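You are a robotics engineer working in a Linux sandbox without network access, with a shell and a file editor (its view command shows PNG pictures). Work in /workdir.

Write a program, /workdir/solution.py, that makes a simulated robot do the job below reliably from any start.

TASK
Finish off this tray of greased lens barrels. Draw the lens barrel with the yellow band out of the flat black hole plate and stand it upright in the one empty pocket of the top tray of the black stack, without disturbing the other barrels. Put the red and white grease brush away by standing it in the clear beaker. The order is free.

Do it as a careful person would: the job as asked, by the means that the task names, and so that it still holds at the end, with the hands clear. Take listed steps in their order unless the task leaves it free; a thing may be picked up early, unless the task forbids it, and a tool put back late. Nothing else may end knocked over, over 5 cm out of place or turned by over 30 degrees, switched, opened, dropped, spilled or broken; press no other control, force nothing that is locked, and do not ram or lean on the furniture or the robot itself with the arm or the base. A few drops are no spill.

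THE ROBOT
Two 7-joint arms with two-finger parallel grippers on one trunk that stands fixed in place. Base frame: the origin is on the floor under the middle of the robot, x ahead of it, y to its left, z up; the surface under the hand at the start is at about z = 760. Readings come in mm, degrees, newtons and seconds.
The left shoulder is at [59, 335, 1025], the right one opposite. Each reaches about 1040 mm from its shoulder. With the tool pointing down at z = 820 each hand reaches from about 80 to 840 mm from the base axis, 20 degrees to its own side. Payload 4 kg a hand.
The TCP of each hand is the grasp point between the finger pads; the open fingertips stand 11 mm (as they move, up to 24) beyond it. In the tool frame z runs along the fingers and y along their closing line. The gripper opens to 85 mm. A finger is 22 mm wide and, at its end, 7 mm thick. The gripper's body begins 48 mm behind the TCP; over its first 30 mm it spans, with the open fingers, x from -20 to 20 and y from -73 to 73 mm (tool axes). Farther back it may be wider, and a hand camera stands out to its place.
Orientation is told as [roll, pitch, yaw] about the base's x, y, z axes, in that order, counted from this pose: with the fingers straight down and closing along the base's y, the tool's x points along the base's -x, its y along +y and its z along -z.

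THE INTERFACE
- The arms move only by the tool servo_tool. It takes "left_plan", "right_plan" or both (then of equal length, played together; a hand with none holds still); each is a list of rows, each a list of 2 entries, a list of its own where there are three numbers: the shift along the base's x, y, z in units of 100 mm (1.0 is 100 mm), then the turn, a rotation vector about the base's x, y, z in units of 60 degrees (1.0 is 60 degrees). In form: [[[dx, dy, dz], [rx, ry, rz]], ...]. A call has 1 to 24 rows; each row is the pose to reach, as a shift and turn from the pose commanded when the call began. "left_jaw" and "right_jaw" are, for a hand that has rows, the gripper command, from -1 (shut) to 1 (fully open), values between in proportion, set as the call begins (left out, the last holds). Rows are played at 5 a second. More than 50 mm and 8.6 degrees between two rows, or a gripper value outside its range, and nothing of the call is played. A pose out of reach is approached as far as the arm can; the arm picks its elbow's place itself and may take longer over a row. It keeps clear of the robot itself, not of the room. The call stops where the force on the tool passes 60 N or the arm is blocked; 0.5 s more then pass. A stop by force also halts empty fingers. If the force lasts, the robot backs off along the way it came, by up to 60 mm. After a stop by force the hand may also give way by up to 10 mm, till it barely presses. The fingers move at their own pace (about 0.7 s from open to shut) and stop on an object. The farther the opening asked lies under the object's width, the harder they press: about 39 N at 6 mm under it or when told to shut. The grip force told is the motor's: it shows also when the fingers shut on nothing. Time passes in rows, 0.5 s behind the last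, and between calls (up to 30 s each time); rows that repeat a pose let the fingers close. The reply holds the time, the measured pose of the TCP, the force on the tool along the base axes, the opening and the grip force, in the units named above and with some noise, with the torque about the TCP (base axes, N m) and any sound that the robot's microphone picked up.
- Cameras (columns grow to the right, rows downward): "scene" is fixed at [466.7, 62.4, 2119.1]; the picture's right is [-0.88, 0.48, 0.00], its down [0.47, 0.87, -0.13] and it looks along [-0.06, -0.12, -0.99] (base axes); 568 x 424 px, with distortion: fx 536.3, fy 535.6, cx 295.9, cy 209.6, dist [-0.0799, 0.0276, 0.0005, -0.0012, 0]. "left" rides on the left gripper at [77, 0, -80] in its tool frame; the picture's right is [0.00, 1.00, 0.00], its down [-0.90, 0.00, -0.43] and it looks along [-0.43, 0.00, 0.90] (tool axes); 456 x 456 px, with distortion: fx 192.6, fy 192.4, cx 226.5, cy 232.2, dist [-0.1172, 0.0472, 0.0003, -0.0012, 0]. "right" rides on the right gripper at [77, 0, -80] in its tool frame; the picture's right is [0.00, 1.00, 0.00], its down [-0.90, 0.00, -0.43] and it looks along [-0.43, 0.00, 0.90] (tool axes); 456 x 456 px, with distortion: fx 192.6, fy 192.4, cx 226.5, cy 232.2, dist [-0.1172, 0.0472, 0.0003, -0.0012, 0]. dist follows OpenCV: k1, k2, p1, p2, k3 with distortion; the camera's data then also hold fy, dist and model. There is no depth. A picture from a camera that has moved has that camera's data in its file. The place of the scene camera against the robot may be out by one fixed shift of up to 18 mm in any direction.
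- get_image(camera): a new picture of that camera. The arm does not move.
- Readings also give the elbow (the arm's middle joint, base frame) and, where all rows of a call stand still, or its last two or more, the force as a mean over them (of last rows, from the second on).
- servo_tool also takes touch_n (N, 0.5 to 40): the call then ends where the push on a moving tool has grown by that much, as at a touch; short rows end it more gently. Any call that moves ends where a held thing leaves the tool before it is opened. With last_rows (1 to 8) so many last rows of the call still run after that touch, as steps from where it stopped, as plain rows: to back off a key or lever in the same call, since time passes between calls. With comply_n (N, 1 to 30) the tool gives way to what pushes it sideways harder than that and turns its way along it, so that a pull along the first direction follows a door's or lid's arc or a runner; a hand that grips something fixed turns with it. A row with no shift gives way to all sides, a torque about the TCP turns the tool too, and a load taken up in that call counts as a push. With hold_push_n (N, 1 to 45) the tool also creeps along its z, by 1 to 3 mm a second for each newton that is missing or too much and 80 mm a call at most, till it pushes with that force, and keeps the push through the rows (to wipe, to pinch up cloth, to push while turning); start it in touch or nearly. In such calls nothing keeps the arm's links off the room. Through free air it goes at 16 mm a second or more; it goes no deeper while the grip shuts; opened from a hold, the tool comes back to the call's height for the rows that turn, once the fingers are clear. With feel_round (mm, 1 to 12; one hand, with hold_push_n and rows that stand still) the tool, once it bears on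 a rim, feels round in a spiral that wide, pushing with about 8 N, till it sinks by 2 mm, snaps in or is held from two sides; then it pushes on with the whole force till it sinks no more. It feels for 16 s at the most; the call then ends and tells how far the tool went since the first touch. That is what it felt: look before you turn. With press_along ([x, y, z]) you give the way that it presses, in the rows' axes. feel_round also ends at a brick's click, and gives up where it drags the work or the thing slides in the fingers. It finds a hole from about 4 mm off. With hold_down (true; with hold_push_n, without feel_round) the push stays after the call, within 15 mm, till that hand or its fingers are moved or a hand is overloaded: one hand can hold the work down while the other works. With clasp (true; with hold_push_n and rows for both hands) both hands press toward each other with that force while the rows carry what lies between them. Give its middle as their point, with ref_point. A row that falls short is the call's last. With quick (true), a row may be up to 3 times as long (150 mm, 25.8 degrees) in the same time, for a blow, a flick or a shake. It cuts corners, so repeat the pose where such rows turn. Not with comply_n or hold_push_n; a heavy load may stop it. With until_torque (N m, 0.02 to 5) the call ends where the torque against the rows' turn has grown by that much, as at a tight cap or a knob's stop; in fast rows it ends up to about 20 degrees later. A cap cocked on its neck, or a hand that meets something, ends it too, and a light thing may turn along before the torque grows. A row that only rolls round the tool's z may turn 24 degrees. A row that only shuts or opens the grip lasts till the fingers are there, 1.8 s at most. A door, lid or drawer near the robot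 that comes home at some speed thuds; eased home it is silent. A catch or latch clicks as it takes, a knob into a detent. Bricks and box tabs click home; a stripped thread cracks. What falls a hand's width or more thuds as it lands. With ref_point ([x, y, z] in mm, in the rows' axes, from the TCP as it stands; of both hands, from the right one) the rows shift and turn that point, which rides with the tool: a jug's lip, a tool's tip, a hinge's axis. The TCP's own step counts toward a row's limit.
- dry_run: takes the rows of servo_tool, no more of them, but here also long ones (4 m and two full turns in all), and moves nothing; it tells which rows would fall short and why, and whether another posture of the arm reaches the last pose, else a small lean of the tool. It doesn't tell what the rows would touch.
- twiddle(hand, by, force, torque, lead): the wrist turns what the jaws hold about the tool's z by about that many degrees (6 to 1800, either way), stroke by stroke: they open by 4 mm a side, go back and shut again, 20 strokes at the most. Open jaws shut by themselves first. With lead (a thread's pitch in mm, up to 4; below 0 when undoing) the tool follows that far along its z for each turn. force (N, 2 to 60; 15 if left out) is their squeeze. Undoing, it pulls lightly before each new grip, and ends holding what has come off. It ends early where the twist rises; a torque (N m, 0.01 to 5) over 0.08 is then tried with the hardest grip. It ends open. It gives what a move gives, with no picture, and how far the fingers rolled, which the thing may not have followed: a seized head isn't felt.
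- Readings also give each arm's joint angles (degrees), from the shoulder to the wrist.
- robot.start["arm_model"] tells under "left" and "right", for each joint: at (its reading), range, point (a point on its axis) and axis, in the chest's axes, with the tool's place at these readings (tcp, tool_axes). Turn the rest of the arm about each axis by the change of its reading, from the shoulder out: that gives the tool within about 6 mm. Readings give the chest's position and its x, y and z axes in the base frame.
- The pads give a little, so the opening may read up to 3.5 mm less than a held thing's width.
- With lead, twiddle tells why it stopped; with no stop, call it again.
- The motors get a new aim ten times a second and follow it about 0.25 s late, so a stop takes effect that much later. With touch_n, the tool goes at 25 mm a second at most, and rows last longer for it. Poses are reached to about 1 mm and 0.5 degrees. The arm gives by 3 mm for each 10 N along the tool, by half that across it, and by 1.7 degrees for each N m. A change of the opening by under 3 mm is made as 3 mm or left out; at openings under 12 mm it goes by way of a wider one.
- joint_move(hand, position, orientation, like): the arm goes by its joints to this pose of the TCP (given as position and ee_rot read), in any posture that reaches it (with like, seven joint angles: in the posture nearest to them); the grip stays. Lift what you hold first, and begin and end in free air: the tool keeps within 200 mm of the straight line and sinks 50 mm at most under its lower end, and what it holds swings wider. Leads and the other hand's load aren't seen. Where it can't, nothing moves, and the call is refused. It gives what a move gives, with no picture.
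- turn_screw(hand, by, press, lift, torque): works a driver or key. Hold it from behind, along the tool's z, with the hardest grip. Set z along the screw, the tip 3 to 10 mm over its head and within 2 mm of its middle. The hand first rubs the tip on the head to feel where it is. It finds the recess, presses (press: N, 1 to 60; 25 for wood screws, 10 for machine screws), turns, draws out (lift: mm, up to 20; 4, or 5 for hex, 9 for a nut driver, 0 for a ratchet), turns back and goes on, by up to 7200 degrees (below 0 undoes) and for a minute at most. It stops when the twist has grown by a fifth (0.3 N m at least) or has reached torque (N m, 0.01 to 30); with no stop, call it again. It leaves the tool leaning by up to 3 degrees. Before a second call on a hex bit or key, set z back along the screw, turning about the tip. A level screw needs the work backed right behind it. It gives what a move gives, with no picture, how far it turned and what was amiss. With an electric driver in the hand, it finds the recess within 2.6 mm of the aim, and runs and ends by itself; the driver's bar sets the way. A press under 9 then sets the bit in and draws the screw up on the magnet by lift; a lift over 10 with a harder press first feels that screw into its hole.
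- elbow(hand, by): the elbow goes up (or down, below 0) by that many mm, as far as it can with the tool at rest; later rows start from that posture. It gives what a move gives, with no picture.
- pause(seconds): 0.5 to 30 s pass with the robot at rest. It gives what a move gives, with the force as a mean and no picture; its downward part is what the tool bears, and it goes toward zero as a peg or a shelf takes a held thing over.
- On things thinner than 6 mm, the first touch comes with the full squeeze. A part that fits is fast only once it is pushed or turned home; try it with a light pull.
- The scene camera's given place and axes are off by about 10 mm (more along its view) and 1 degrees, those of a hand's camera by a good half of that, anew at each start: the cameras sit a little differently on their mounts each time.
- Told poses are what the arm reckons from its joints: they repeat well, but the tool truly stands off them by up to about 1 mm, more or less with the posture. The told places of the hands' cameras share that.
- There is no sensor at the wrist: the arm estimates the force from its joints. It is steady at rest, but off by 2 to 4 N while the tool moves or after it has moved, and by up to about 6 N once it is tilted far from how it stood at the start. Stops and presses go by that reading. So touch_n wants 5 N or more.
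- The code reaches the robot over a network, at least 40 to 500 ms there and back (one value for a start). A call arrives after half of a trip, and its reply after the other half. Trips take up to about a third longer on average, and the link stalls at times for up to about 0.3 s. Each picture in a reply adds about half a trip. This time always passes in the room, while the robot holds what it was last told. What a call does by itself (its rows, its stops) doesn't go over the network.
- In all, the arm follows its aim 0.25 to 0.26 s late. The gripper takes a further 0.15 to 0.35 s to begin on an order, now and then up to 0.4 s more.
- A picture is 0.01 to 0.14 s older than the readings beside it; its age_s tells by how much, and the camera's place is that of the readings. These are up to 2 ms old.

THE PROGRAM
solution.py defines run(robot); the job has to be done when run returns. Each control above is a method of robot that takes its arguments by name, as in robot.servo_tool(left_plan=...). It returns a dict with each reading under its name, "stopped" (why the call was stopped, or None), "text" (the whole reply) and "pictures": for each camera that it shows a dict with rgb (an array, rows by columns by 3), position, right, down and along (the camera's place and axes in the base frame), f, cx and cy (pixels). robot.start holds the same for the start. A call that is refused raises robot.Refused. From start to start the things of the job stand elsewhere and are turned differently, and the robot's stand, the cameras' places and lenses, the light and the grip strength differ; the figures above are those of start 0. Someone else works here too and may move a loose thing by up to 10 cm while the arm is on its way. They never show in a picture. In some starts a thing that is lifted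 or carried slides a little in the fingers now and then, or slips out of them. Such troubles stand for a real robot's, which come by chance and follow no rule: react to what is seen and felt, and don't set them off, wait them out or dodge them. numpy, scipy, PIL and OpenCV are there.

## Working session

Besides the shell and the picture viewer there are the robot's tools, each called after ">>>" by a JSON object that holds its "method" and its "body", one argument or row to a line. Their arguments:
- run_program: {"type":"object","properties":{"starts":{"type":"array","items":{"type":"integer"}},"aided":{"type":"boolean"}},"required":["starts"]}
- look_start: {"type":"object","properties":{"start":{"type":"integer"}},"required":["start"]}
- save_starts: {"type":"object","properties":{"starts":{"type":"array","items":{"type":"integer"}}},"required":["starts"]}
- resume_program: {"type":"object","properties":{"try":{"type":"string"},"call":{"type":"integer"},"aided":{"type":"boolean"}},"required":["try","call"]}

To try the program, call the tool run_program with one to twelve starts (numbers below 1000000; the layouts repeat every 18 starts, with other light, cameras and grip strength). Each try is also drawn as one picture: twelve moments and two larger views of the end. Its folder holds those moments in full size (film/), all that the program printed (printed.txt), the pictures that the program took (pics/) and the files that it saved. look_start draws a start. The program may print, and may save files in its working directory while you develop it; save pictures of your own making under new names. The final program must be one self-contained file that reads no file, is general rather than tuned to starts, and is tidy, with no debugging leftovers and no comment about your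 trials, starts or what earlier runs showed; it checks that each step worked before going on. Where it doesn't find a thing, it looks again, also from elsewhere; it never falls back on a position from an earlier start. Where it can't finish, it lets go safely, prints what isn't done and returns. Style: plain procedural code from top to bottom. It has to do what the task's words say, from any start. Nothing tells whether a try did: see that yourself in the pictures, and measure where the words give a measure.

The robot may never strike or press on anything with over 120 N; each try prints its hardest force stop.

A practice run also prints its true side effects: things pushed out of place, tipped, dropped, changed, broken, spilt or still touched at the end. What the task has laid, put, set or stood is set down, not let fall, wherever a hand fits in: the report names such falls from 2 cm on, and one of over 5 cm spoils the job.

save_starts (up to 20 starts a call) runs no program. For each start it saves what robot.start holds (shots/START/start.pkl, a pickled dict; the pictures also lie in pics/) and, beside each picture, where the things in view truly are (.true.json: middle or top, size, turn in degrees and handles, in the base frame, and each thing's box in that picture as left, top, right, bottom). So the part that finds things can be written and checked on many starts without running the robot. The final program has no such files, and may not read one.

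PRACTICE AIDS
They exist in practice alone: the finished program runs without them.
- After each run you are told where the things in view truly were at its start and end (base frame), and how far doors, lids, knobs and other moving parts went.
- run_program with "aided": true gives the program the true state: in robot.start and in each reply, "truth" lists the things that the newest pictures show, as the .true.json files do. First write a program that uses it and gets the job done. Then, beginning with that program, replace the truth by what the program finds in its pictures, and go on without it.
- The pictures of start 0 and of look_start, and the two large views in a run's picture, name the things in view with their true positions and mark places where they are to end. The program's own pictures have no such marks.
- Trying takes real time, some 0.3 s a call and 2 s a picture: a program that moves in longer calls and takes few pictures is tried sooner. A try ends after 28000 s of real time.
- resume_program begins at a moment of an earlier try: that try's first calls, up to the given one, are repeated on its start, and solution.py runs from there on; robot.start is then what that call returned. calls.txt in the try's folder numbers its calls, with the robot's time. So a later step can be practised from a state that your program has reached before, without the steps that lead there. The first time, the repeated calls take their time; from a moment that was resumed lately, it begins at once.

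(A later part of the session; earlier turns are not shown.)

>>> {"method": "run_program", "body": {
  "starts": [9001,9002,9003,9004,9005,9006,9007,9008,9009,9010,9011,9012]
}}

```text
start 9001: the program ran to its end; ended at 216 s after 97 calls; force stops 0; side effects: none; picture: runs/055_start9001/film.png
truly, at the start (base frame, mm): sample lens barrel middle [484.0, 44.0, 790.0], turned -90.0 degrees; front right pocket top [488.0, 167.0, 854.0], turned -77.0 degrees; grease brush middle [434.0, -211.0, 764.0], turned 65.0 degrees; beaker top [750.0, -170.0, 764.0], turned -90.0 degrees; grease dish middle [527.0, -186.0, 773.0], turned -90.0 degrees; white wrapping paper middle [547.0, -180.0, 768.0], its own corners [[510.0, -48.0, 788.0], [412.0, -227.0, 760.0], [582.0, -310.0, 772.0], [675.0, -141.0, 781.0]], 96% lying open; black mesh dust cover middle [462.0, -371.0, 794.0], its own corners [[397.0, -328.0, 762.0], [358.0, -426.0, 763.0], [556.0, -469.0, 765.0], [554.0, -278.0, 762.0]], 65% lying open; lens barrel middle [478.0, 211.0, 872.0], turned -90.0 degrees; folded white wipe middle [407.0, -141.0, 765.0], its own corners [[411.0, -79.0, 761.0], [404.0, -79.0, 762.0], [400.0, -81.0, 763.0], [411.0, -83.0, 764.0]], 28% lying open; lens barrel middle [533.0, 178.0, 872.0], turned -90.0 degrees; lens barrel middle [468.0, 255.0, 872.0], turned -90.0 degrees; lens barrel middle [523.0, 222.0, 872.0], turned -90.0 degrees; lens barrel middle [458.0, 299.0, 872.0], turned -90.0 degrees; lens barrel middle [513.0, 266.0, 872.0], turned -90.0 degrees; black parts box middle [640.0, -375.0, 775.0], turned -80.0 degrees; lens barrel middle [578.0, 188.0, 872.0], turned -90.0 degrees
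truly, at the end (base frame, mm): sample lens barrel middle [488.0, 167.0, 872.0], turned -90.0 degrees; front right pocket top [488.0, 167.0, 854.0], turned -77.0 degrees; grease brush middle [773.0, -157.0, 855.0], turned 23.0 degrees; beaker top [750.0, -170.0, 764.0], turned -90.0 degrees; lens barrel middle [458.0, 299.0, 872.0], turned -90.0 degrees; lens barrel middle [503.0, 309.0, 872.0], turned -90.0 degrees; lens barrel middle [548.0, 320.0, 872.0], turned -90.0 degrees; lens barrel middle [468.0, 255.0, 872.0], turned -90.0 degrees; lens barrel middle [513.0, 265.0, 872.0], turned -90.0 degrees; greased lens barrel middle [592.0, 330.0, 872.0], turned -136.0 degrees; lens barrel middle [558.0, 276.0, 872.0], turned -90.0 degrees; greased lens barrel middle [602.0, 286.0, 872.0], turned -128.0 degrees; lens barrel middle [478.0, 211.0, 872.0], turned -90.0 degrees; lens barrel middle [523.0, 222.0, 872.0], turned -90.0 degrees; greased lens barrel middle [637.0, 340.0, 872.0], turned 155.0 degrees; top blister tray middle [562.0, 254.0, 862.0], turned -77.0 degrees
truly, parts that move: loupe case lid turns from 0 (shut) to 100 (open) degrees: -0 at the start, -0 to -0 on the way, -0 at the end

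start 9002: the program ran to its end; ended at 219 s after 97 calls; force stops 0; side effects: none; picture: runs/055_start9002/film.png
truly, at the start (base frame, mm): sample lens barrel middle [484.0, -56.0, 790.0], turned -90.0 degrees; front right pocket top [488.0, 67.0, 854.0], turned -77.0 degrees; grease brush middle [434.0, -311.0, 764.0], turned 65.0 degrees; beaker top [750.0, -270.0, 764.0], turned -90.0 degrees; black mesh dust cover middle [462.0, -471.0, 794.0], its own corners [[397.0, -428.0, 762.0], [358.0, -526.0, 763.0], [556.0, -570.0, 765.0], [554.0, -378.0, 762.0]], 65% lying open; lens barrel middle [478.0, 111.0, 872.0], turned -90.0 degrees; lens barrel middle [533.0, 78.0, 872.0], turned -90.0 degrees; lens barrel middle [523.0, 122.0, 872.0], turned -90.0 degrees; lens barrel middle [468.0, 155.0, 872.0], turned -90.0 degrees; lens barrel middle [578.0, 88.0, 872.0], turned -90.0 degrees; lens barrel middle [513.0, 165.0, 872.0], turned -90.0 degrees; lens barrel middle [568.0, 132.0, 872.0], turned -90.0 degrees; lens barrel middle [458.0, 199.0, 872.0], turned -90.0 degrees; lens barrel middle [558.0, 176.0, 872.0], turned -90.0 degrees; greased lens barrel middle [622.0, 98.0, 872.0], turned -137.0 degrees; top blister tray middle [562.0, 153.0, 862.0], turned -77.0 degrees
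truly, at the end (base frame, mm): sample lens barrel middle [489.0, 68.0, 872.0], turned -90.0 degrees; front right pocket top [488.0, 67.0, 854.0], turned -77.0 degrees; grease brush middle [774.0, -259.0, 855.0], turned 16.0 degrees; beaker top [750.0, -270.0, 764.0], turned -90.0 degrees; lens barrel middle [503.0, 209.0, 872.0], turned -90.0 degrees; lens barrel middle [458.0, 199.0, 872.0], turned -90.0 degrees; lens barrel middle [548.0, 220.0, 872.0], turned -90.0 degrees; black mesh dust cover middle [461.0, -472.0, 793.0], its own corners [[397.0, -428.0, 762.0], [359.0, -534.0, 762.0], [556.0, -570.0, 765.0], [554.0, -379.0, 762.0]], 66% lying open; greased lens barrel middle [592.0, 230.0, 872.0], turned -136.0 degrees; lens barrel middle [513.0, 165.0, 872.0], turned -90.0 degrees; lens barrel middle [468.0, 155.0, 872.0], turned -90.0 degrees; greased lens barrel middle [637.0, 240.0, 872.0], turned 155.0 degrees; lens barrel middle [558.0, 176.0, 872.0], turned -90.0 degrees; greased lens barrel middle [602.0, 186.0, 872.0], turned -128.0 degrees; grease dish middle [527.0, -286.0, 773.0], turned -90.0 degrees; top blister tray middle [562.0, 153.0, 862.0], turned -77.0 degrees
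truly, parts that move: loupe case lid turns from 0 (shut) to 100 (open) degrees: -0 at the start, -0 to -0 on the way, -0 at the end

start 9003: the program ran to its end; ended at 180 s after 97 calls; force stops 0; side effects: none; picture: runs/055_start9003/film.png
truly, at the start (base frame, mm): sample lens barrel middle [484.0, 44.0, 790.0], turned -90.0 degrees; front right pocket top [488.0, 167.0, 854.0], turned -77.0 degrees; grease brush middle [434.0, -211.0, 764.0], turned 65.0 degrees; beaker top [803.0, -165.0, 764.0], turned 170.0 degrees; lens barrel middle [478.0, 211.0, 872.0], turned -90.0 degrees; lens barrel middle [533.0, 178.0, 872.0], turned -90.0 degrees; lens barrel middle [523.0, 222.0, 872.0], turned -90.0 degrees; lens barrel middle [468.0, 255.0, 872.0], turned -90.0 degrees; lens barrel middle [578.0, 188.0, 872.0], turned -90.0 degrees; lens barrel middle [513.0, 266.0, 872.0], turned -90.0 degrees; lens barrel middle [568.0, 232.0, 872.0], turned -90.0 degrees; lens barrel middle [458.0, 299.0, 872.0], turned -90.0 degrees; top blister tray middle [562.0, 254.0, 862.0], turned -77.0 degrees; greased lens barrel middle [622.0, 198.0, 872.0], turned -137.0 degrees; lens barrel middle [558.0, 276.0, 872.0], turned -90.0 degrees; lens barrel middle [503.0, 309.0, 872.0], turned -90.0 degrees
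truly, at the end (base frame, mm): sample lens barrel middle [488.0, 166.0, 872.0], turned -82.0 degrees; front right pocket top [488.0, 167.0, 854.0], turned -77.0 degrees; grease brush middle [826.0, -152.0, 854.0], turned 23.0 degrees; beaker top [803.0, -165.0, 764.0], turned 170.0 degrees; lens barrel middle [458.0, 299.0, 872.0], turned -90.0 degrees; lens barrel middle [503.0, 309.0, 872.0], turned -90.0 degrees; lens barrel middle [548.0, 320.0, 872.0], turned -90.0 degrees; lens barrel middle [468.0, 255.0, 872.0], turned -90.0 degrees; lens barrel middle [513.0, 266.0, 872.0], turned -90.0 degrees; greased lens barrel middle [592.0, 330.0, 872.0], turned -136.0 degrees; lens barrel middle [558.0, 276.0, 872.0], turned -90.0 degrees; greased lens barrel middle [602.0, 286.0, 872.0], turned -128.0 degrees; lens barrel middle [478.0, 211.0, 872.0], turned -90.0 degrees; lens barrel middle [523.0, 222.0, 872.0], turned -90.0 degrees; greased lens barrel middle [637.0, 340.0, 872.0], turned 155.0 degrees; top blister tray middle [562.0, 254.0, 862.0], turned -77.0 degrees
truly, parts that move: bench scale tare button slides from 0 (shut) to 2 (open) mm: -0 at the start, -0 to -0 on the way, -0 at the end

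start 9004: the program ran to its end; ended at 167 s after 97 calls; force stops 0; side effects: none; picture: runs/055_start9004/film.png
truly, at the start (base frame, mm): sample lens barrel middle [534.0, 44.0, 790.0], turned -90.0 degrees; front right pocket top [538.0, 167.0, 854.0], turned -77.0 degrees; grease brush middle [484.0, -211.0, 764.0], turned 65.0 degrees; beaker top [801.0, -131.0, 764.0], turned 103.0 degrees; lens barrel middle [528.0, 211.0, 872.0], turned -90.0 degrees; lens barrel middle [518.0, 255.0, 872.0], turned -90.0 degrees; lens barrel middle [508.0, 299.0, 872.0], turned -90.0 degrees; lens barrel middle [573.0, 222.0, 872.0], turned -90.0 degrees; lens barrel middle [583.0, 178.0, 872.0], turned -90.0 degrees; lens barrel middle [563.0, 265.0, 872.0], turned -90.0 degrees; lens barrel middle [553.0, 309.0, 872.0], turned -90.0 degrees; lens barrel middle [618.0, 232.0, 872.0], turned -90.0 degrees; lens barrel middle [628.0, 188.0, 872.0], turned -90.0 degrees; lens barrel middle [608.0, 276.0, 872.0], turned -90.0 degrees; top blister tray middle [612.0, 253.0, 862.0], turned -77.0 degrees; lens barrel middle [598.0, 320.0, 872.0], turned -90.0 degrees
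truly, at the end (base frame, mm): sample lens barrel middle [539.0, 167.0, 872.0], turned -90.0 degrees; front right pocket top [538.0, 167.0, 854.0], turned -77.0 degrees; grease brush middle [823.0, -117.0, 855.0], turned 25.0 degrees; beaker top [801.0, -131.0, 764.0], turned 103.0 degrees; lens barrel middle [508.0, 299.0, 872.0], turned -90.0 degrees; lens barrel middle [553.0, 309.0, 872.0], turned -90.0 degrees; lens barrel middle [518.0, 255.0, 872.0], turned -90.0 degrees; lens barrel middle [598.0, 320.0, 872.0], turned -90.0 degrees; lens barrel middle [563.0, 265.0, 872.0], turned -90.0 degrees; lens barrel middle [608.0, 276.0, 872.0], turned -90.0 degrees; lens barrel middle [528.0, 211.0, 872.0], turned -90.0 degrees; greased lens barrel middle [642.0, 330.0, 872.0], turned -136.0 degrees; lens barrel middle [573.0, 222.0, 872.0], turned -90.0 degrees; black mesh dust cover middle [512.0, -371.0, 794.0], its own corners [[447.0, -328.0, 762.0], [408.0, -426.0, 763.0], [606.0, -470.0, 765.0], [604.0, -278.0, 762.0]], 65% lying open; clear tray cover middle [519.0, -609.0, 858.0], turned -100.0 degrees; top blister tray middle [612.0, 253.0, 862.0], turned -77.0 degrees

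start 9005: the program ran to its end; ended at 178 s after 98 calls; force stops 0; side effects: none; picture: runs/055_start9005/film.png
truly, at the start (base frame, mm): sample lens barrel middle [584.0, 94.0, 790.0], turned -90.0 degrees; front right pocket top [588.0, 217.0, 854.0], turned -77.0 degrees; grease brush middle [534.0, -161.0, 764.0], turned 65.0 degrees; beaker top [850.0, -120.0, 764.0], turned -90.0 degrees; lens barrel middle [578.0, 261.0, 872.0], turned -90.0 degrees; lens barrel middle [568.0, 305.0, 872.0], turned -90.0 degrees; lens barrel middle [558.0, 349.0, 872.0], turned -90.0 degrees; lens barrel middle [623.0, 272.0, 872.0], turned -90.0 degrees; lens barrel middle [633.0, 228.0, 872.0], turned -90.0 degrees; lens barrel middle [613.0, 315.0, 872.0], turned -90.0 degrees; lens barrel middle [603.0, 359.0, 872.0], turned -90.0 degrees; lens barrel middle [534.0, 128.0, 790.0], turned -150.0 degrees; lens barrel middle [668.0, 282.0, 872.0], turned -90.0 degrees; lens barrel middle [678.0, 238.0, 872.0], turned -90.0 degrees; lens barrel middle [658.0, 326.0, 872.0], turned -90.0 degrees; top blister tray middle [662.0, 303.0, 862.0], turned -77.0 degrees
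truly, at the end (base frame, mm): sample lens barrel middle [589.0, 216.0, 872.0], turned -90.0 degrees; front right pocket top [588.0, 217.0, 854.0], turned -77.0 degrees; grease brush middle [873.0, -107.0, 854.0], turned 27.0 degrees; beaker top [850.0, -120.0, 764.0], turned -90.0 degrees; lens barrel middle [558.0, 349.0, 872.0], turned -90.0 degrees; lens barrel middle [568.0, 305.0, 872.0], turned -90.0 degrees; lens barrel middle [603.0, 359.0, 872.0], turned -90.0 degrees; lens barrel middle [613.0, 315.0, 872.0], turned -90.0 degrees; lens barrel middle [578.0, 261.0, 872.0], turned -90.0 degrees; lens barrel middle [648.0, 370.0, 872.0], turned -90.0 degrees; clear tray cover middle [569.0, -559.0, 858.0], turned -100.0 degrees; lens barrel middle [623.0, 272.0, 872.0], turned -90.0 degrees; clear tray cover middle [569.0, -559.0, 850.0], turned -100.0 degrees; lens barrel middle [658.0, 326.0, 872.0], turned -90.0 degrees; clear tray cover middle [569.0, -559.0, 841.0], turned -100.0 degrees; clear tray cover middle [569.0, -558.0, 833.0], turned -100.0 degrees
truly, parts that move: loupe case lid turns from 0 (shut) to 100 (open) degrees: -0 at the start, -0 to -0 on the way, -0 at the end

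start 9006: the program ran to its end; ended at 200 s after 97 calls; force stops 0; side effects: none; picture: runs/055_start9006/film.png
truly, at the start (base frame, mm): sample lens barrel middle [484.0, 44.0, 790.0], turned -90.0 degrees; front right pocket top [488.0, 167.0, 854.0], turned -77.0 degrees; grease brush middle [434.0, -211.0, 764.0], turned 65.0 degrees; beaker top [795.0, -164.0, 764.0], turned 173.0 degrees; lens barrel middle [478.0, 211.0, 872.0], turned -90.0 degrees; lens barrel middle [468.0, 255.0, 872.0], turned -90.0 degrees; lens barrel middle [533.0, 178.0, 872.0], turned -90.0 degrees; lens barrel middle [523.0, 222.0, 872.0], turned -90.0 degrees; lens barrel middle [458.0, 299.0, 872.0], turned -90.0 degrees; lens barrel middle [513.0, 265.0, 872.0], turned -90.0 degrees; lens barrel middle [578.0, 188.0, 872.0], turned -90.0 degrees; lens barrel middle [503.0, 309.0, 872.0], turned -90.0 degrees; lens barrel middle [568.0, 232.0, 872.0], turned -90.0 degrees; lens barrel middle [558.0, 276.0, 872.0], turned -90.0 degrees; lens barrel middle [434.0, 78.0, 790.0], turned -150.0 degrees; top blister tray middle [562.0, 253.0, 862.0], turned -77.0 degrees
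truly, at the end (base frame, mm): sample lens barrel middle [488.0, 165.0, 872.0], turned -90.0 degrees; front right pocket top [488.0, 167.0, 854.0], turned -77.0 degrees; grease brush middle [820.0, -154.0, 854.0], turned 23.0 degrees; beaker top [795.0, -164.0, 764.0], turned 173.0 degrees; lens barrel middle [458.0, 299.0, 872.0], turned -90.0 degrees; lens barrel middle [503.0, 309.0, 872.0], turned -90.0 degrees; lens barrel middle [548.0, 320.0, 872.0], turned -90.0 degrees; lens barrel middle [468.0, 255.0, 872.0], turned -90.0 degrees; lens barrel middle [513.0, 265.0, 872.0], turned -90.0 degrees; greased lens barrel middle [592.0, 330.0, 872.0], turned -136.0 degrees; lens barrel middle [558.0, 276.0, 872.0], turned -90.0 degrees; greased lens barrel middle [602.0, 286.0, 872.0], turned -128.0 degrees; lens barrel middle [478.0, 211.0, 872.0], turned -90.0 degrees; lens barrel middle [523.0, 222.0, 872.0], turned -90.0 degrees; greased lens barrel middle [637.0, 340.0, 872.0], turned 154.0 degrees; top blister tray middle [562.0, 253.0, 862.0], turned -77.0 degrees
truly, parts that move: loupe case lid turns from 0 (shut) to 100 (open) degrees: -0 at the start, -0 to -0 on the way, -0 at the end; bench scale tare button slides from 0 (shut) to 2 (open) mm: -0 at the start, -0 to -0 on the way, -0 at the end

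start 9007: the program ran to its end; ended at 179 s after 98 calls; force stops 0; side effects: none; picture: runs/055_start9007/film.png
truly, at the start (base frame, mm): sample lens barrel middle [534.0, 94.0, 790.0], turned -90.0 degrees; front right pocket top [538.0, 217.0, 854.0], turned -77.0 degrees; grease brush middle [484.0, -161.0, 764.0], turned 65.0 degrees; beaker top [873.0, -122.0, 764.0], turned -147.0 degrees; lens barrel middle [528.0, 261.0, 872.0], turned -90.0 degrees; lens barrel middle [518.0, 305.0, 872.0], turned -90.0 degrees; lens barrel middle [583.0, 228.0, 872.0], turned -90.0 degrees; lens barrel middle [573.0, 272.0, 872.0], turned -90.0 degrees; lens barrel middle [508.0, 349.0, 872.0], turned -90.0 degrees; lens barrel middle [563.0, 315.0, 872.0], turned -90.0 degrees; lens barrel middle [484.0, 128.0, 790.0], turned -150.0 degrees; lens barrel middle [628.0, 238.0, 872.0], turned -90.0 degrees; lens barrel middle [618.0, 282.0, 872.0], turned -90.0 degrees; lens barrel middle [553.0, 359.0, 872.0], turned -90.0 degrees; top blister tray middle [612.0, 303.0, 862.0], turned -77.0 degrees; lens barrel middle [608.0, 326.0, 872.0], turned -90.0 degrees
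truly, at the end (base frame, mm): sample lens barrel middle [539.0, 217.0, 872.0], turned -100.0 degrees; front right pocket top [538.0, 217.0, 854.0], turned -77.0 degrees; grease brush middle [897.0, -106.0, 853.0], turned 26.0 degrees; beaker top [873.0, -122.0, 764.0], turned -147.0 degrees; lens barrel middle [508.0, 349.0, 872.0], turned -90.0 degrees; lens barrel middle [553.0, 359.0, 872.0], turned -90.0 degrees; lens barrel middle [518.0, 305.0, 872.0], turned -90.0 degrees; lens barrel middle [563.0, 315.0, 872.0], turned -90.0 degrees; lens barrel middle [598.0, 370.0, 872.0], turned -90.0 degrees; lens barrel middle [528.0, 261.0, 872.0], turned -90.0 degrees; lens barrel middle [608.0, 326.0, 872.0], turned -90.0 degrees; lens barrel middle [573.0, 272.0, 872.0], turned -90.0 degrees; clear tray cover middle [519.0, -559.0, 858.0], turned -100.0 degrees; greased lens barrel middle [642.0, 380.0, 872.0], turned -136.0 degrees; clear tray cover middle [519.0, -559.0, 850.0], turned -100.0 degrees; top blister tray middle [612.0, 303.0, 862.0], turned -77.0 degrees
truly, parts that move: bench scale tare button slides from 0 (shut) to 2 (open) mm: -0 at the start, -0 to -0 on the way, -0 at the end

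start 9008: the program ran to its end; ended at 183 s after 97 calls; force stops 0; side effects: none; picture: runs/055_start9008/film.png
truly, at the start (base frame, mm): sample lens barrel middle [484.0, 44.0, 790.0], turned -90.0 degrees; front right pocket top [488.0, 167.0, 854.0], turned -77.0 degrees; grease brush middle [434.0, -211.0, 764.0], turned 65.0 degrees; beaker top [750.0, -170.0, 764.0], turned -90.0 degrees; folded white wipe middle [407.0, -141.0, 765.0], its own corners [[411.0, -79.0, 761.0], [404.0, -79.0, 762.0], [400.0, -81.0, 763.0], [411.0, -83.0, 764.0]], 28% lying open; lens barrel middle [478.0, 211.0, 872.0], turned -90.0 degrees; grease dish middle [527.0, -186.0, 773.0], turned -90.0 degrees; black mesh dust cover middle [462.0, -371.0, 794.0], its own corners [[397.0, -328.0, 762.0], [358.0, -426.0, 763.0], [556.0, -470.0, 765.0], [554.0, -278.0, 762.0]], 65% lying open; lens barrel middle [468.0, 255.0, 872.0], turned -90.0 degrees; white wrapping paper middle [547.0, -180.0, 768.0], its own corners [[510.0, -48.0, 788.0], [412.0, -227.0, 760.0], [582.0, -310.0, 772.0], [675.0, -141.0, 781.0]], 96% lying open; lens barrel middle [533.0, 178.0, 872.0], turned -90.0 degrees; lens barrel middle [523.0, 222.0, 872.0], turned -90.0 degrees; lens barrel middle [458.0, 299.0, 872.0], turned -90.0 degrees; lens barrel middle [513.0, 265.0, 872.0], turned -90.0 degrees; lens barrel middle [578.0, 188.0, 872.0], turned -90.0 degrees; earthing lead middle [338.0, -190.0, 717.0]
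truly, at the end (base frame, mm): sample lens barrel middle [489.0, 166.0, 872.0], turned -90.0 degrees; front right pocket top [488.0, 167.0, 854.0], turned -77.0 degrees; grease brush middle [773.0, -157.0, 854.0], turned 24.0 degrees; beaker top [750.0, -170.0, 764.0], turned -90.0 degrees; lens barrel middle [458.0, 299.0, 872.0], turned -90.0 degrees; lens barrel middle [503.0, 309.0, 872.0], turned -90.0 degrees; lens barrel middle [548.0, 320.0, 872.0], turned -90.0 degrees; lens barrel middle [468.0, 255.0, 872.0], turned -90.0 degrees; lens barrel middle [513.0, 265.0, 872.0], turned -90.0 degrees; greased lens barrel middle [592.0, 330.0, 872.0], turned -136.0 degrees; lens barrel middle [558.0, 276.0, 872.0], turned -90.0 degrees; greased lens barrel middle [602.0, 286.0, 872.0], turned -128.0 degrees; lens barrel middle [478.0, 211.0, 872.0], turned -90.0 degrees; lens barrel middle [523.0, 222.0, 872.0], turned -90.0 degrees; greased lens barrel middle [637.0, 340.0, 872.0], turned 155.0 degrees; top blister tray middle [562.0, 253.0, 862.0], turned -77.0 degrees
truly, parts that move: loupe case lid turns from 0 (shut) to 100 (open) degrees: -0 at the start, -0 to -0 on the way, -0 at the end

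start 9009: the program ran to its end; ended at 190 s after 97 calls; force stops 0; side effects: none; picture: runs/055_start9009/film.png
truly, at the start (base frame, mm): sample lens barrel middle [484.0, -6.0, 790.0], turned -90.0 degrees; front right pocket top [488.0, 117.0, 854.0], turned -77.0 degrees; grease brush middle [434.0, -261.0, 764.0], turned 65.0 degrees; beaker top [750.0, -220.0, 764.0], turned -90.0 degrees; lens barrel middle [478.0, 161.0, 872.0], turned -90.0 degrees; lens barrel middle [533.0, 128.0, 872.0], turned -90.0 degrees; lens barrel middle [523.0, 172.0, 872.0], turned -90.0 degrees; lens barrel middle [468.0, 205.0, 872.0], turned -90.0 degrees; lens barrel middle [578.0, 138.0, 872.0], turned -90.0 degrees; lens barrel middle [513.0, 215.0, 872.0], turned -90.0 degrees; lens barrel middle [568.0, 182.0, 872.0], turned -90.0 degrees; lens barrel middle [458.0, 249.0, 872.0], turned -90.0 degrees; top blister tray middle [562.0, 203.0, 862.0], turned -77.0 degrees; greased lens barrel middle [622.0, 148.0, 872.0], turned -137.0 degrees; lens barrel middle [558.0, 226.0, 872.0], turned -90.0 degrees; lens barrel middle [503.0, 259.0, 872.0], turned -90.0 degrees
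truly, at the end (base frame, mm): sample lens barrel middle [488.0, 117.0, 872.0], turned -82.0 degrees; front right pocket top [488.0, 117.0, 854.0], turned -77.0 degrees; grease brush middle [774.0, -207.0, 855.0], turned 20.0 degrees; beaker top [750.0, -220.0, 764.0], turned -90.0 degrees; lens barrel middle [503.0, 259.0, 872.0], turned -90.0 degrees; lens barrel middle [458.0, 249.0, 872.0], turned -90.0 degrees; lens barrel middle [548.0, 270.0, 872.0], turned -90.0 degrees; greased lens barrel middle [592.0, 280.0, 872.0], turned -136.0 degrees; lens barrel middle [513.0, 215.0, 872.0], turned -90.0 degrees; lens barrel middle [468.0, 205.0, 872.0], turned -90.0 degrees; lens barrel middle [558.0, 226.0, 872.0], turned -90.0 degrees; black mesh dust cover middle [462.0, -421.0, 794.0], its own corners [[397.0, -378.0, 762.0], [358.0, -476.0, 763.0], [556.0, -520.0, 765.0], [554.0, -328.0, 762.0]], 65% lying open; greased lens barrel middle [637.0, 290.0, 872.0], turned 155.0 degrees; greased lens barrel middle [602.0, 236.0, 872.0], turned -128.0 degrees; top blister tray middle [562.0, 203.0, 862.0], turned -77.0 degrees; lens barrel middle [523.0, 172.0, 872.0], turned -90.0 degrees
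truly, parts that move: loupe case lid turns from 0 (shut) to 100 (open) degrees: -0 at the start, -0 to -0 on the way, -0 at the end

start 9010: the program ran to its end; ended at 188 s after 97 calls; force stops 0; side effects: none; picture: runs/055_start9010/film.png
truly, at the start (base frame, mm): sample lens barrel middle [484.0, 44.0, 790.0], turned -90.0 degrees; front right pocket top [488.0, 167.0, 854.0], turned -77.0 degrees; grease brush middle [434.0, -211.0, 764.0], turned 65.0 degrees; beaker top [750.0, -170.0, 764.0], turned -90.0 degrees; lens barrel middle [478.0, 211.0, 872.0], turned -90.0 degrees; lens barrel middle [468.0, 255.0, 872.0], turned -90.0 degrees; lens barrel middle [523.0, 222.0, 872.0], turned -90.0 degrees; lens barrel middle [533.0, 178.0, 872.0], turned -90.0 degrees; lens barrel middle [458.0, 299.0, 872.0], turned -90.0 degrees; lens barrel middle [513.0, 265.0, 872.0], turned -90.0 degrees; lens barrel middle [503.0, 309.0, 872.0], turned -90.0 degrees; lens barrel middle [568.0, 232.0, 872.0], turned -90.0 degrees; lens barrel middle [578.0, 188.0, 872.0], turned -90.0 degrees; lens barrel middle [558.0, 276.0, 872.0], turned -90.0 degrees; top blister tray middle [562.0, 253.0, 862.0], turned -77.0 degrees; black mesh dust cover middle [462.0, -371.0, 794.0], its own corners [[397.0, -328.0, 762.0], [358.0, -426.0, 763.0], [556.0, -470.0, 765.0], [554.0, -278.0, 762.0]], 65% lying open
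truly, at the end (base frame, mm): sample lens barrel middle [488.0, 166.0, 872.0], turned -90.0 degrees; front right pocket top [488.0, 167.0, 854.0], turned -77.0 degrees; grease brush middle [773.0, -157.0, 855.0], turned 24.0 degrees; beaker top [750.0, -170.0, 764.0], turned -90.0 degrees; lens barrel middle [458.0, 299.0, 872.0], turned -90.0 degrees; lens barrel middle [503.0, 309.0, 872.0], turned -90.0 degrees; lens barrel middle [548.0, 320.0, 872.0], turned -90.0 degrees; lens barrel middle [468.0, 255.0, 872.0], turned -90.0 degrees; lens barrel middle [513.0, 265.0, 872.0], turned -90.0 degrees; greased lens barrel middle [592.0, 330.0, 872.0], turned -136.0 degrees; lens barrel middle [558.0, 276.0, 872.0], turned -90.0 degrees; greased lens barrel middle [602.0, 286.0, 872.0], turned -128.0 degrees; lens barrel middle [478.0, 211.0, 872.0], turned -90.0 degrees; lens barrel middle [523.0, 222.0, 872.0], turned -90.0 degrees; greased lens barrel middle [637.0, 340.0, 872.0], turned 155.0 degrees; top blister tray middle [562.0, 253.0, 862.0], turned -77.0 degrees

start 9011: the program ran to its end; ended at 167 s after 97 calls; force stops 0; side effects: none; picture: runs/055_start9011/film.png
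truly, at the start (base frame, mm): sample lens barrel middle [534.0, 94.0, 790.0], turned -90.0 degrees; front right pocket top [538.0, 217.0, 854.0], turned -77.0 degrees; grease brush middle [484.0, -161.0, 764.0], turned 65.0 degrees; beaker top [800.0, -120.0, 764.0], turned -90.0 degrees; lens barrel middle [528.0, 261.0, 872.0], turned -90.0 degrees; lens barrel middle [583.0, 228.0, 872.0], turned -90.0 degrees; lens barrel middle [518.0, 305.0, 872.0], turned -90.0 degrees; lens barrel middle [573.0, 272.0, 872.0], turned -90.0 degrees; lens barrel middle [484.0, 128.0, 790.0], turned -150.0 degrees; lens barrel middle [563.0, 315.0, 872.0], turned -90.0 degrees; lens barrel middle [508.0, 349.0, 872.0], turned -90.0 degrees; lens barrel middle [628.0, 238.0, 872.0], turned -90.0 degrees; lens barrel middle [618.0, 282.0, 872.0], turned -90.0 degrees; lens barrel middle [553.0, 359.0, 872.0], turned -90.0 degrees; top blister tray middle [612.0, 303.0, 862.0], turned -77.0 degrees; folded white wipe middle [457.0, -91.0, 765.0], its own corners [[461.0, -29.0, 761.0], [454.0, -29.0, 762.0], [450.0, -31.0, 763.0], [461.0, -33.0, 764.0]], 28% lying open
truly, at the end (base frame, mm): sample lens barrel middle [537.0, 217.0, 872.0], turned -90.0 degrees; front right pocket top [538.0, 217.0, 854.0], turned -77.0 degrees; grease brush middle [823.0, -107.0, 854.0], turned 26.0 degrees; beaker top [800.0, -120.0, 764.0], turned -90.0 degrees; lens barrel middle [508.0, 349.0, 872.0], turned -90.0 degrees; lens barrel middle [553.0, 359.0, 872.0], turned -90.0 degrees; lens barrel middle [518.0, 305.0, 872.0], turned -90.0 degrees; lens barrel middle [563.0, 315.0, 872.0], turned -90.0 degrees; lens barrel middle [598.0, 370.0, 872.0], turned -90.0 degrees; lens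 barrel middle [528.0, 261.0, 872.0], turned -90.0 degrees; lens barrel middle [608.0, 326.0, 872.0], turned -90.0 degrees; lens barrel middle [573.0, 272.0, 872.0], turned -90.0 degrees; clear tray cover middle [519.0, -559.0, 858.0], turned -100.0 degrees; greased lens barrel middle [642.0, 380.0, 872.0], turned -136.0 degrees; clear tray cover middle [519.0, -559.0, 850.0], turned -100.0 degrees; top blister tray middle [612.0, 303.0, 862.0], turned -77.0 degrees

start 9012: the program ran to its end; ended at 199 s after 97 calls; force stops 0; side effects: none; picture: runs/055_start9012/film.png
truly, at the start (base frame, mm): sample lens barrel middle [534.0, 44.0, 790.0], turned -90.0 degrees; front right pocket top [538.0, 167.0, 854.0], turned -77.0 degrees; grease brush middle [484.0, -211.0, 764.0], turned 65.0 degrees; beaker top [858.0, -118.0, 764.0], turned -77.0 degrees; lens barrel middle [528.0, 211.0, 872.0], turned -90.0 degrees; lens barrel middle [583.0, 178.0, 872.0], turned -90.0 degrees; lens barrel middle [518.0, 255.0, 872.0], turned -90.0 degrees; lens barrel middle [573.0, 222.0, 872.0], turned -90.0 degrees; lens barrel middle [563.0, 265.0, 872.0], turned -90.0 degrees; lens barrel middle [508.0, 299.0, 872.0], turned -90.0 degrees; lens barrel middle [628.0, 188.0, 872.0], turned -90.0 degrees; lens barrel middle [618.0, 232.0, 872.0], turned -90.0 degrees; lens barrel middle [484.0, 78.0, 790.0], turned -150.0 degrees; lens barrel middle [553.0, 309.0, 872.0], turned -90.0 degrees; top blister tray middle [612.0, 253.0, 862.0], turned -77.0 degrees; lens barrel middle [608.0, 276.0, 872.0], turned -90.0 degrees
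truly, at the end (base frame, mm): sample lens barrel middle [538.0, 167.0, 872.0], turned -90.0 degrees; front right pocket top [538.0, 167.0, 854.0], turned -77.0 degrees; grease brush middle [880.0, -104.0, 855.0], turned 25.0 degrees; beaker top [858.0, -118.0, 764.0], turned -77.0 degrees; lens barrel middle [508.0, 299.0, 872.0], turned -90.0 degrees; lens barrel middle [553.0, 309.0, 872.0], turned -90.0 degrees; lens barrel middle [518.0, 255.0, 872.0], turned -90.0 degrees; lens barrel middle [598.0, 320.0, 872.0], turned -90.0 degrees; lens barrel middle [563.0, 265.0, 872.0], turned -90.0 degrees; lens barrel middle [608.0, 276.0, 872.0], turned -90.0 degrees; lens barrel middle [528.0, 211.0, 872.0], turned -90.0 degrees; greased lens barrel middle [642.0, 330.0, 872.0], turned -136.0 degrees; lens barrel middle [573.0, 222.0, 872.0], turned -90.0 degrees; black mesh dust cover middle [512.0, -371.0, 794.0], its own corners [[447.0, -328.0, 762.0], [408.0, -426.0, 763.0], [606.0, -470.0, 765.0], [604.0, -278.0, 762.0]], 65% lying open; top blister tray middle [612.0, 253.0, 862.0], turned -77.0 degrees; clear tray cover middle [519.0, -609.0, 858.0], turned -100.0 degrees
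```

View /workdir/runs/055_start9007/film.png

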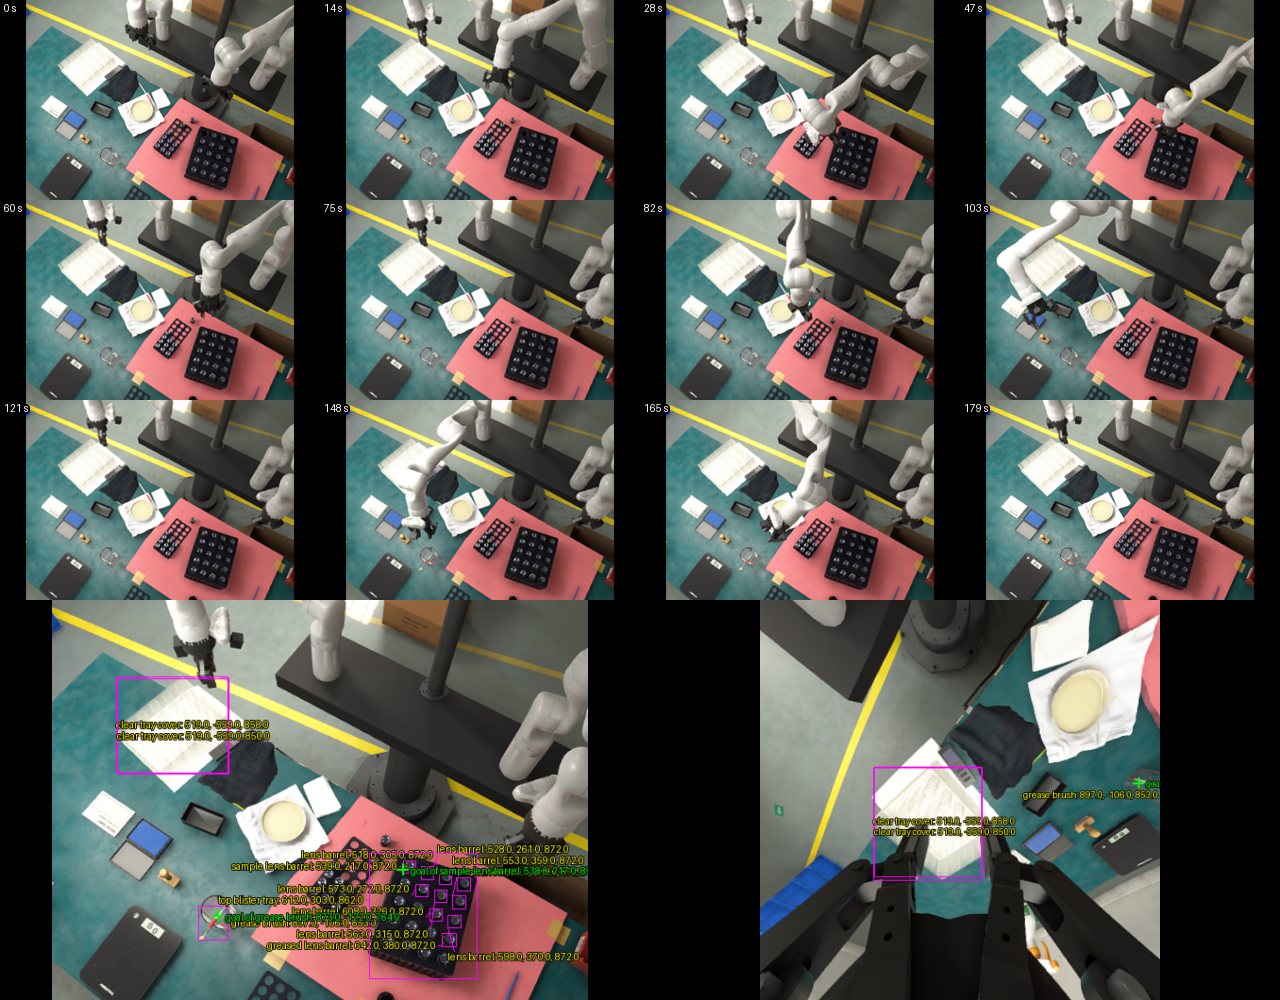

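```bash
cd /workdir && cmp solution.py runs/055_start9012/solution.py && echo same; cat runs/055_start90*/printed.txt | wc -c; grep -n "#" solution.py | cut -c1-150; diff <(awk '{print $4}' runs/055_start9007/calls.txt) <(awk '{print $4}' runs/055_start9008/calls.txt)
```

```text
same
0
14:CAMERA_PLACE = np.array([77.0, 0.0, -80.0])  # in the tool frame
15:FINGER_ROW = 252  # a hand's camera sees its own fingers below this row
17:# Heights and sizes of the bench and the things. Where they stand is found in the pictures.
27:# ---------------------------------------------------------------- Geometry and cameras
130:# ---------------------------------------------------------------- Calibrating a hand's camera
206:# ---------------------------------------------------------------- Finding the barrel
339:# ---------------------------------------------------------------- Finding the tray, the beaker and free places
341:# Level rings to look for: height, colour map, radius, kind and the contrast that counts as faint.
429:# ---------------------------------------------------------------- Finding the brush
431:# Stretches of the brush from its handle's tip: colour map, from, to, weight on the brush, weight beside it.
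512:# ---------------------------------------------------------------- Moving and looking
514:# Views as (turn away from the arm's reach, pitch, distance, aim to the side).
703:# ---------------------------------------------------------------- Room for the hand
708:# The hand at that opening as boxes in the tool frame: x from, x to, half width, z from, z to.
738:# ---------------------------------------------------------------- The barrel
864:            move(arm, raised(arm["pose"], 1.5))  # without the push, the opening fingers can't drag the tray
925:# ---------------------------------------------------------------- The brush
929:# Ways to hold the brush. Along: how far from the handle's tip. Tilt: how far the fingers point to the camera's side,
930:# which gives more reach. Facing: the camera is toward the bristles (1) or toward the handle's tip (-1).
931:# The direct ones bring it into the beaker; the others only fetch it from where it has fallen.
1069:# ---------------------------------------------------------------- The job
90d89
< servo_tool
```

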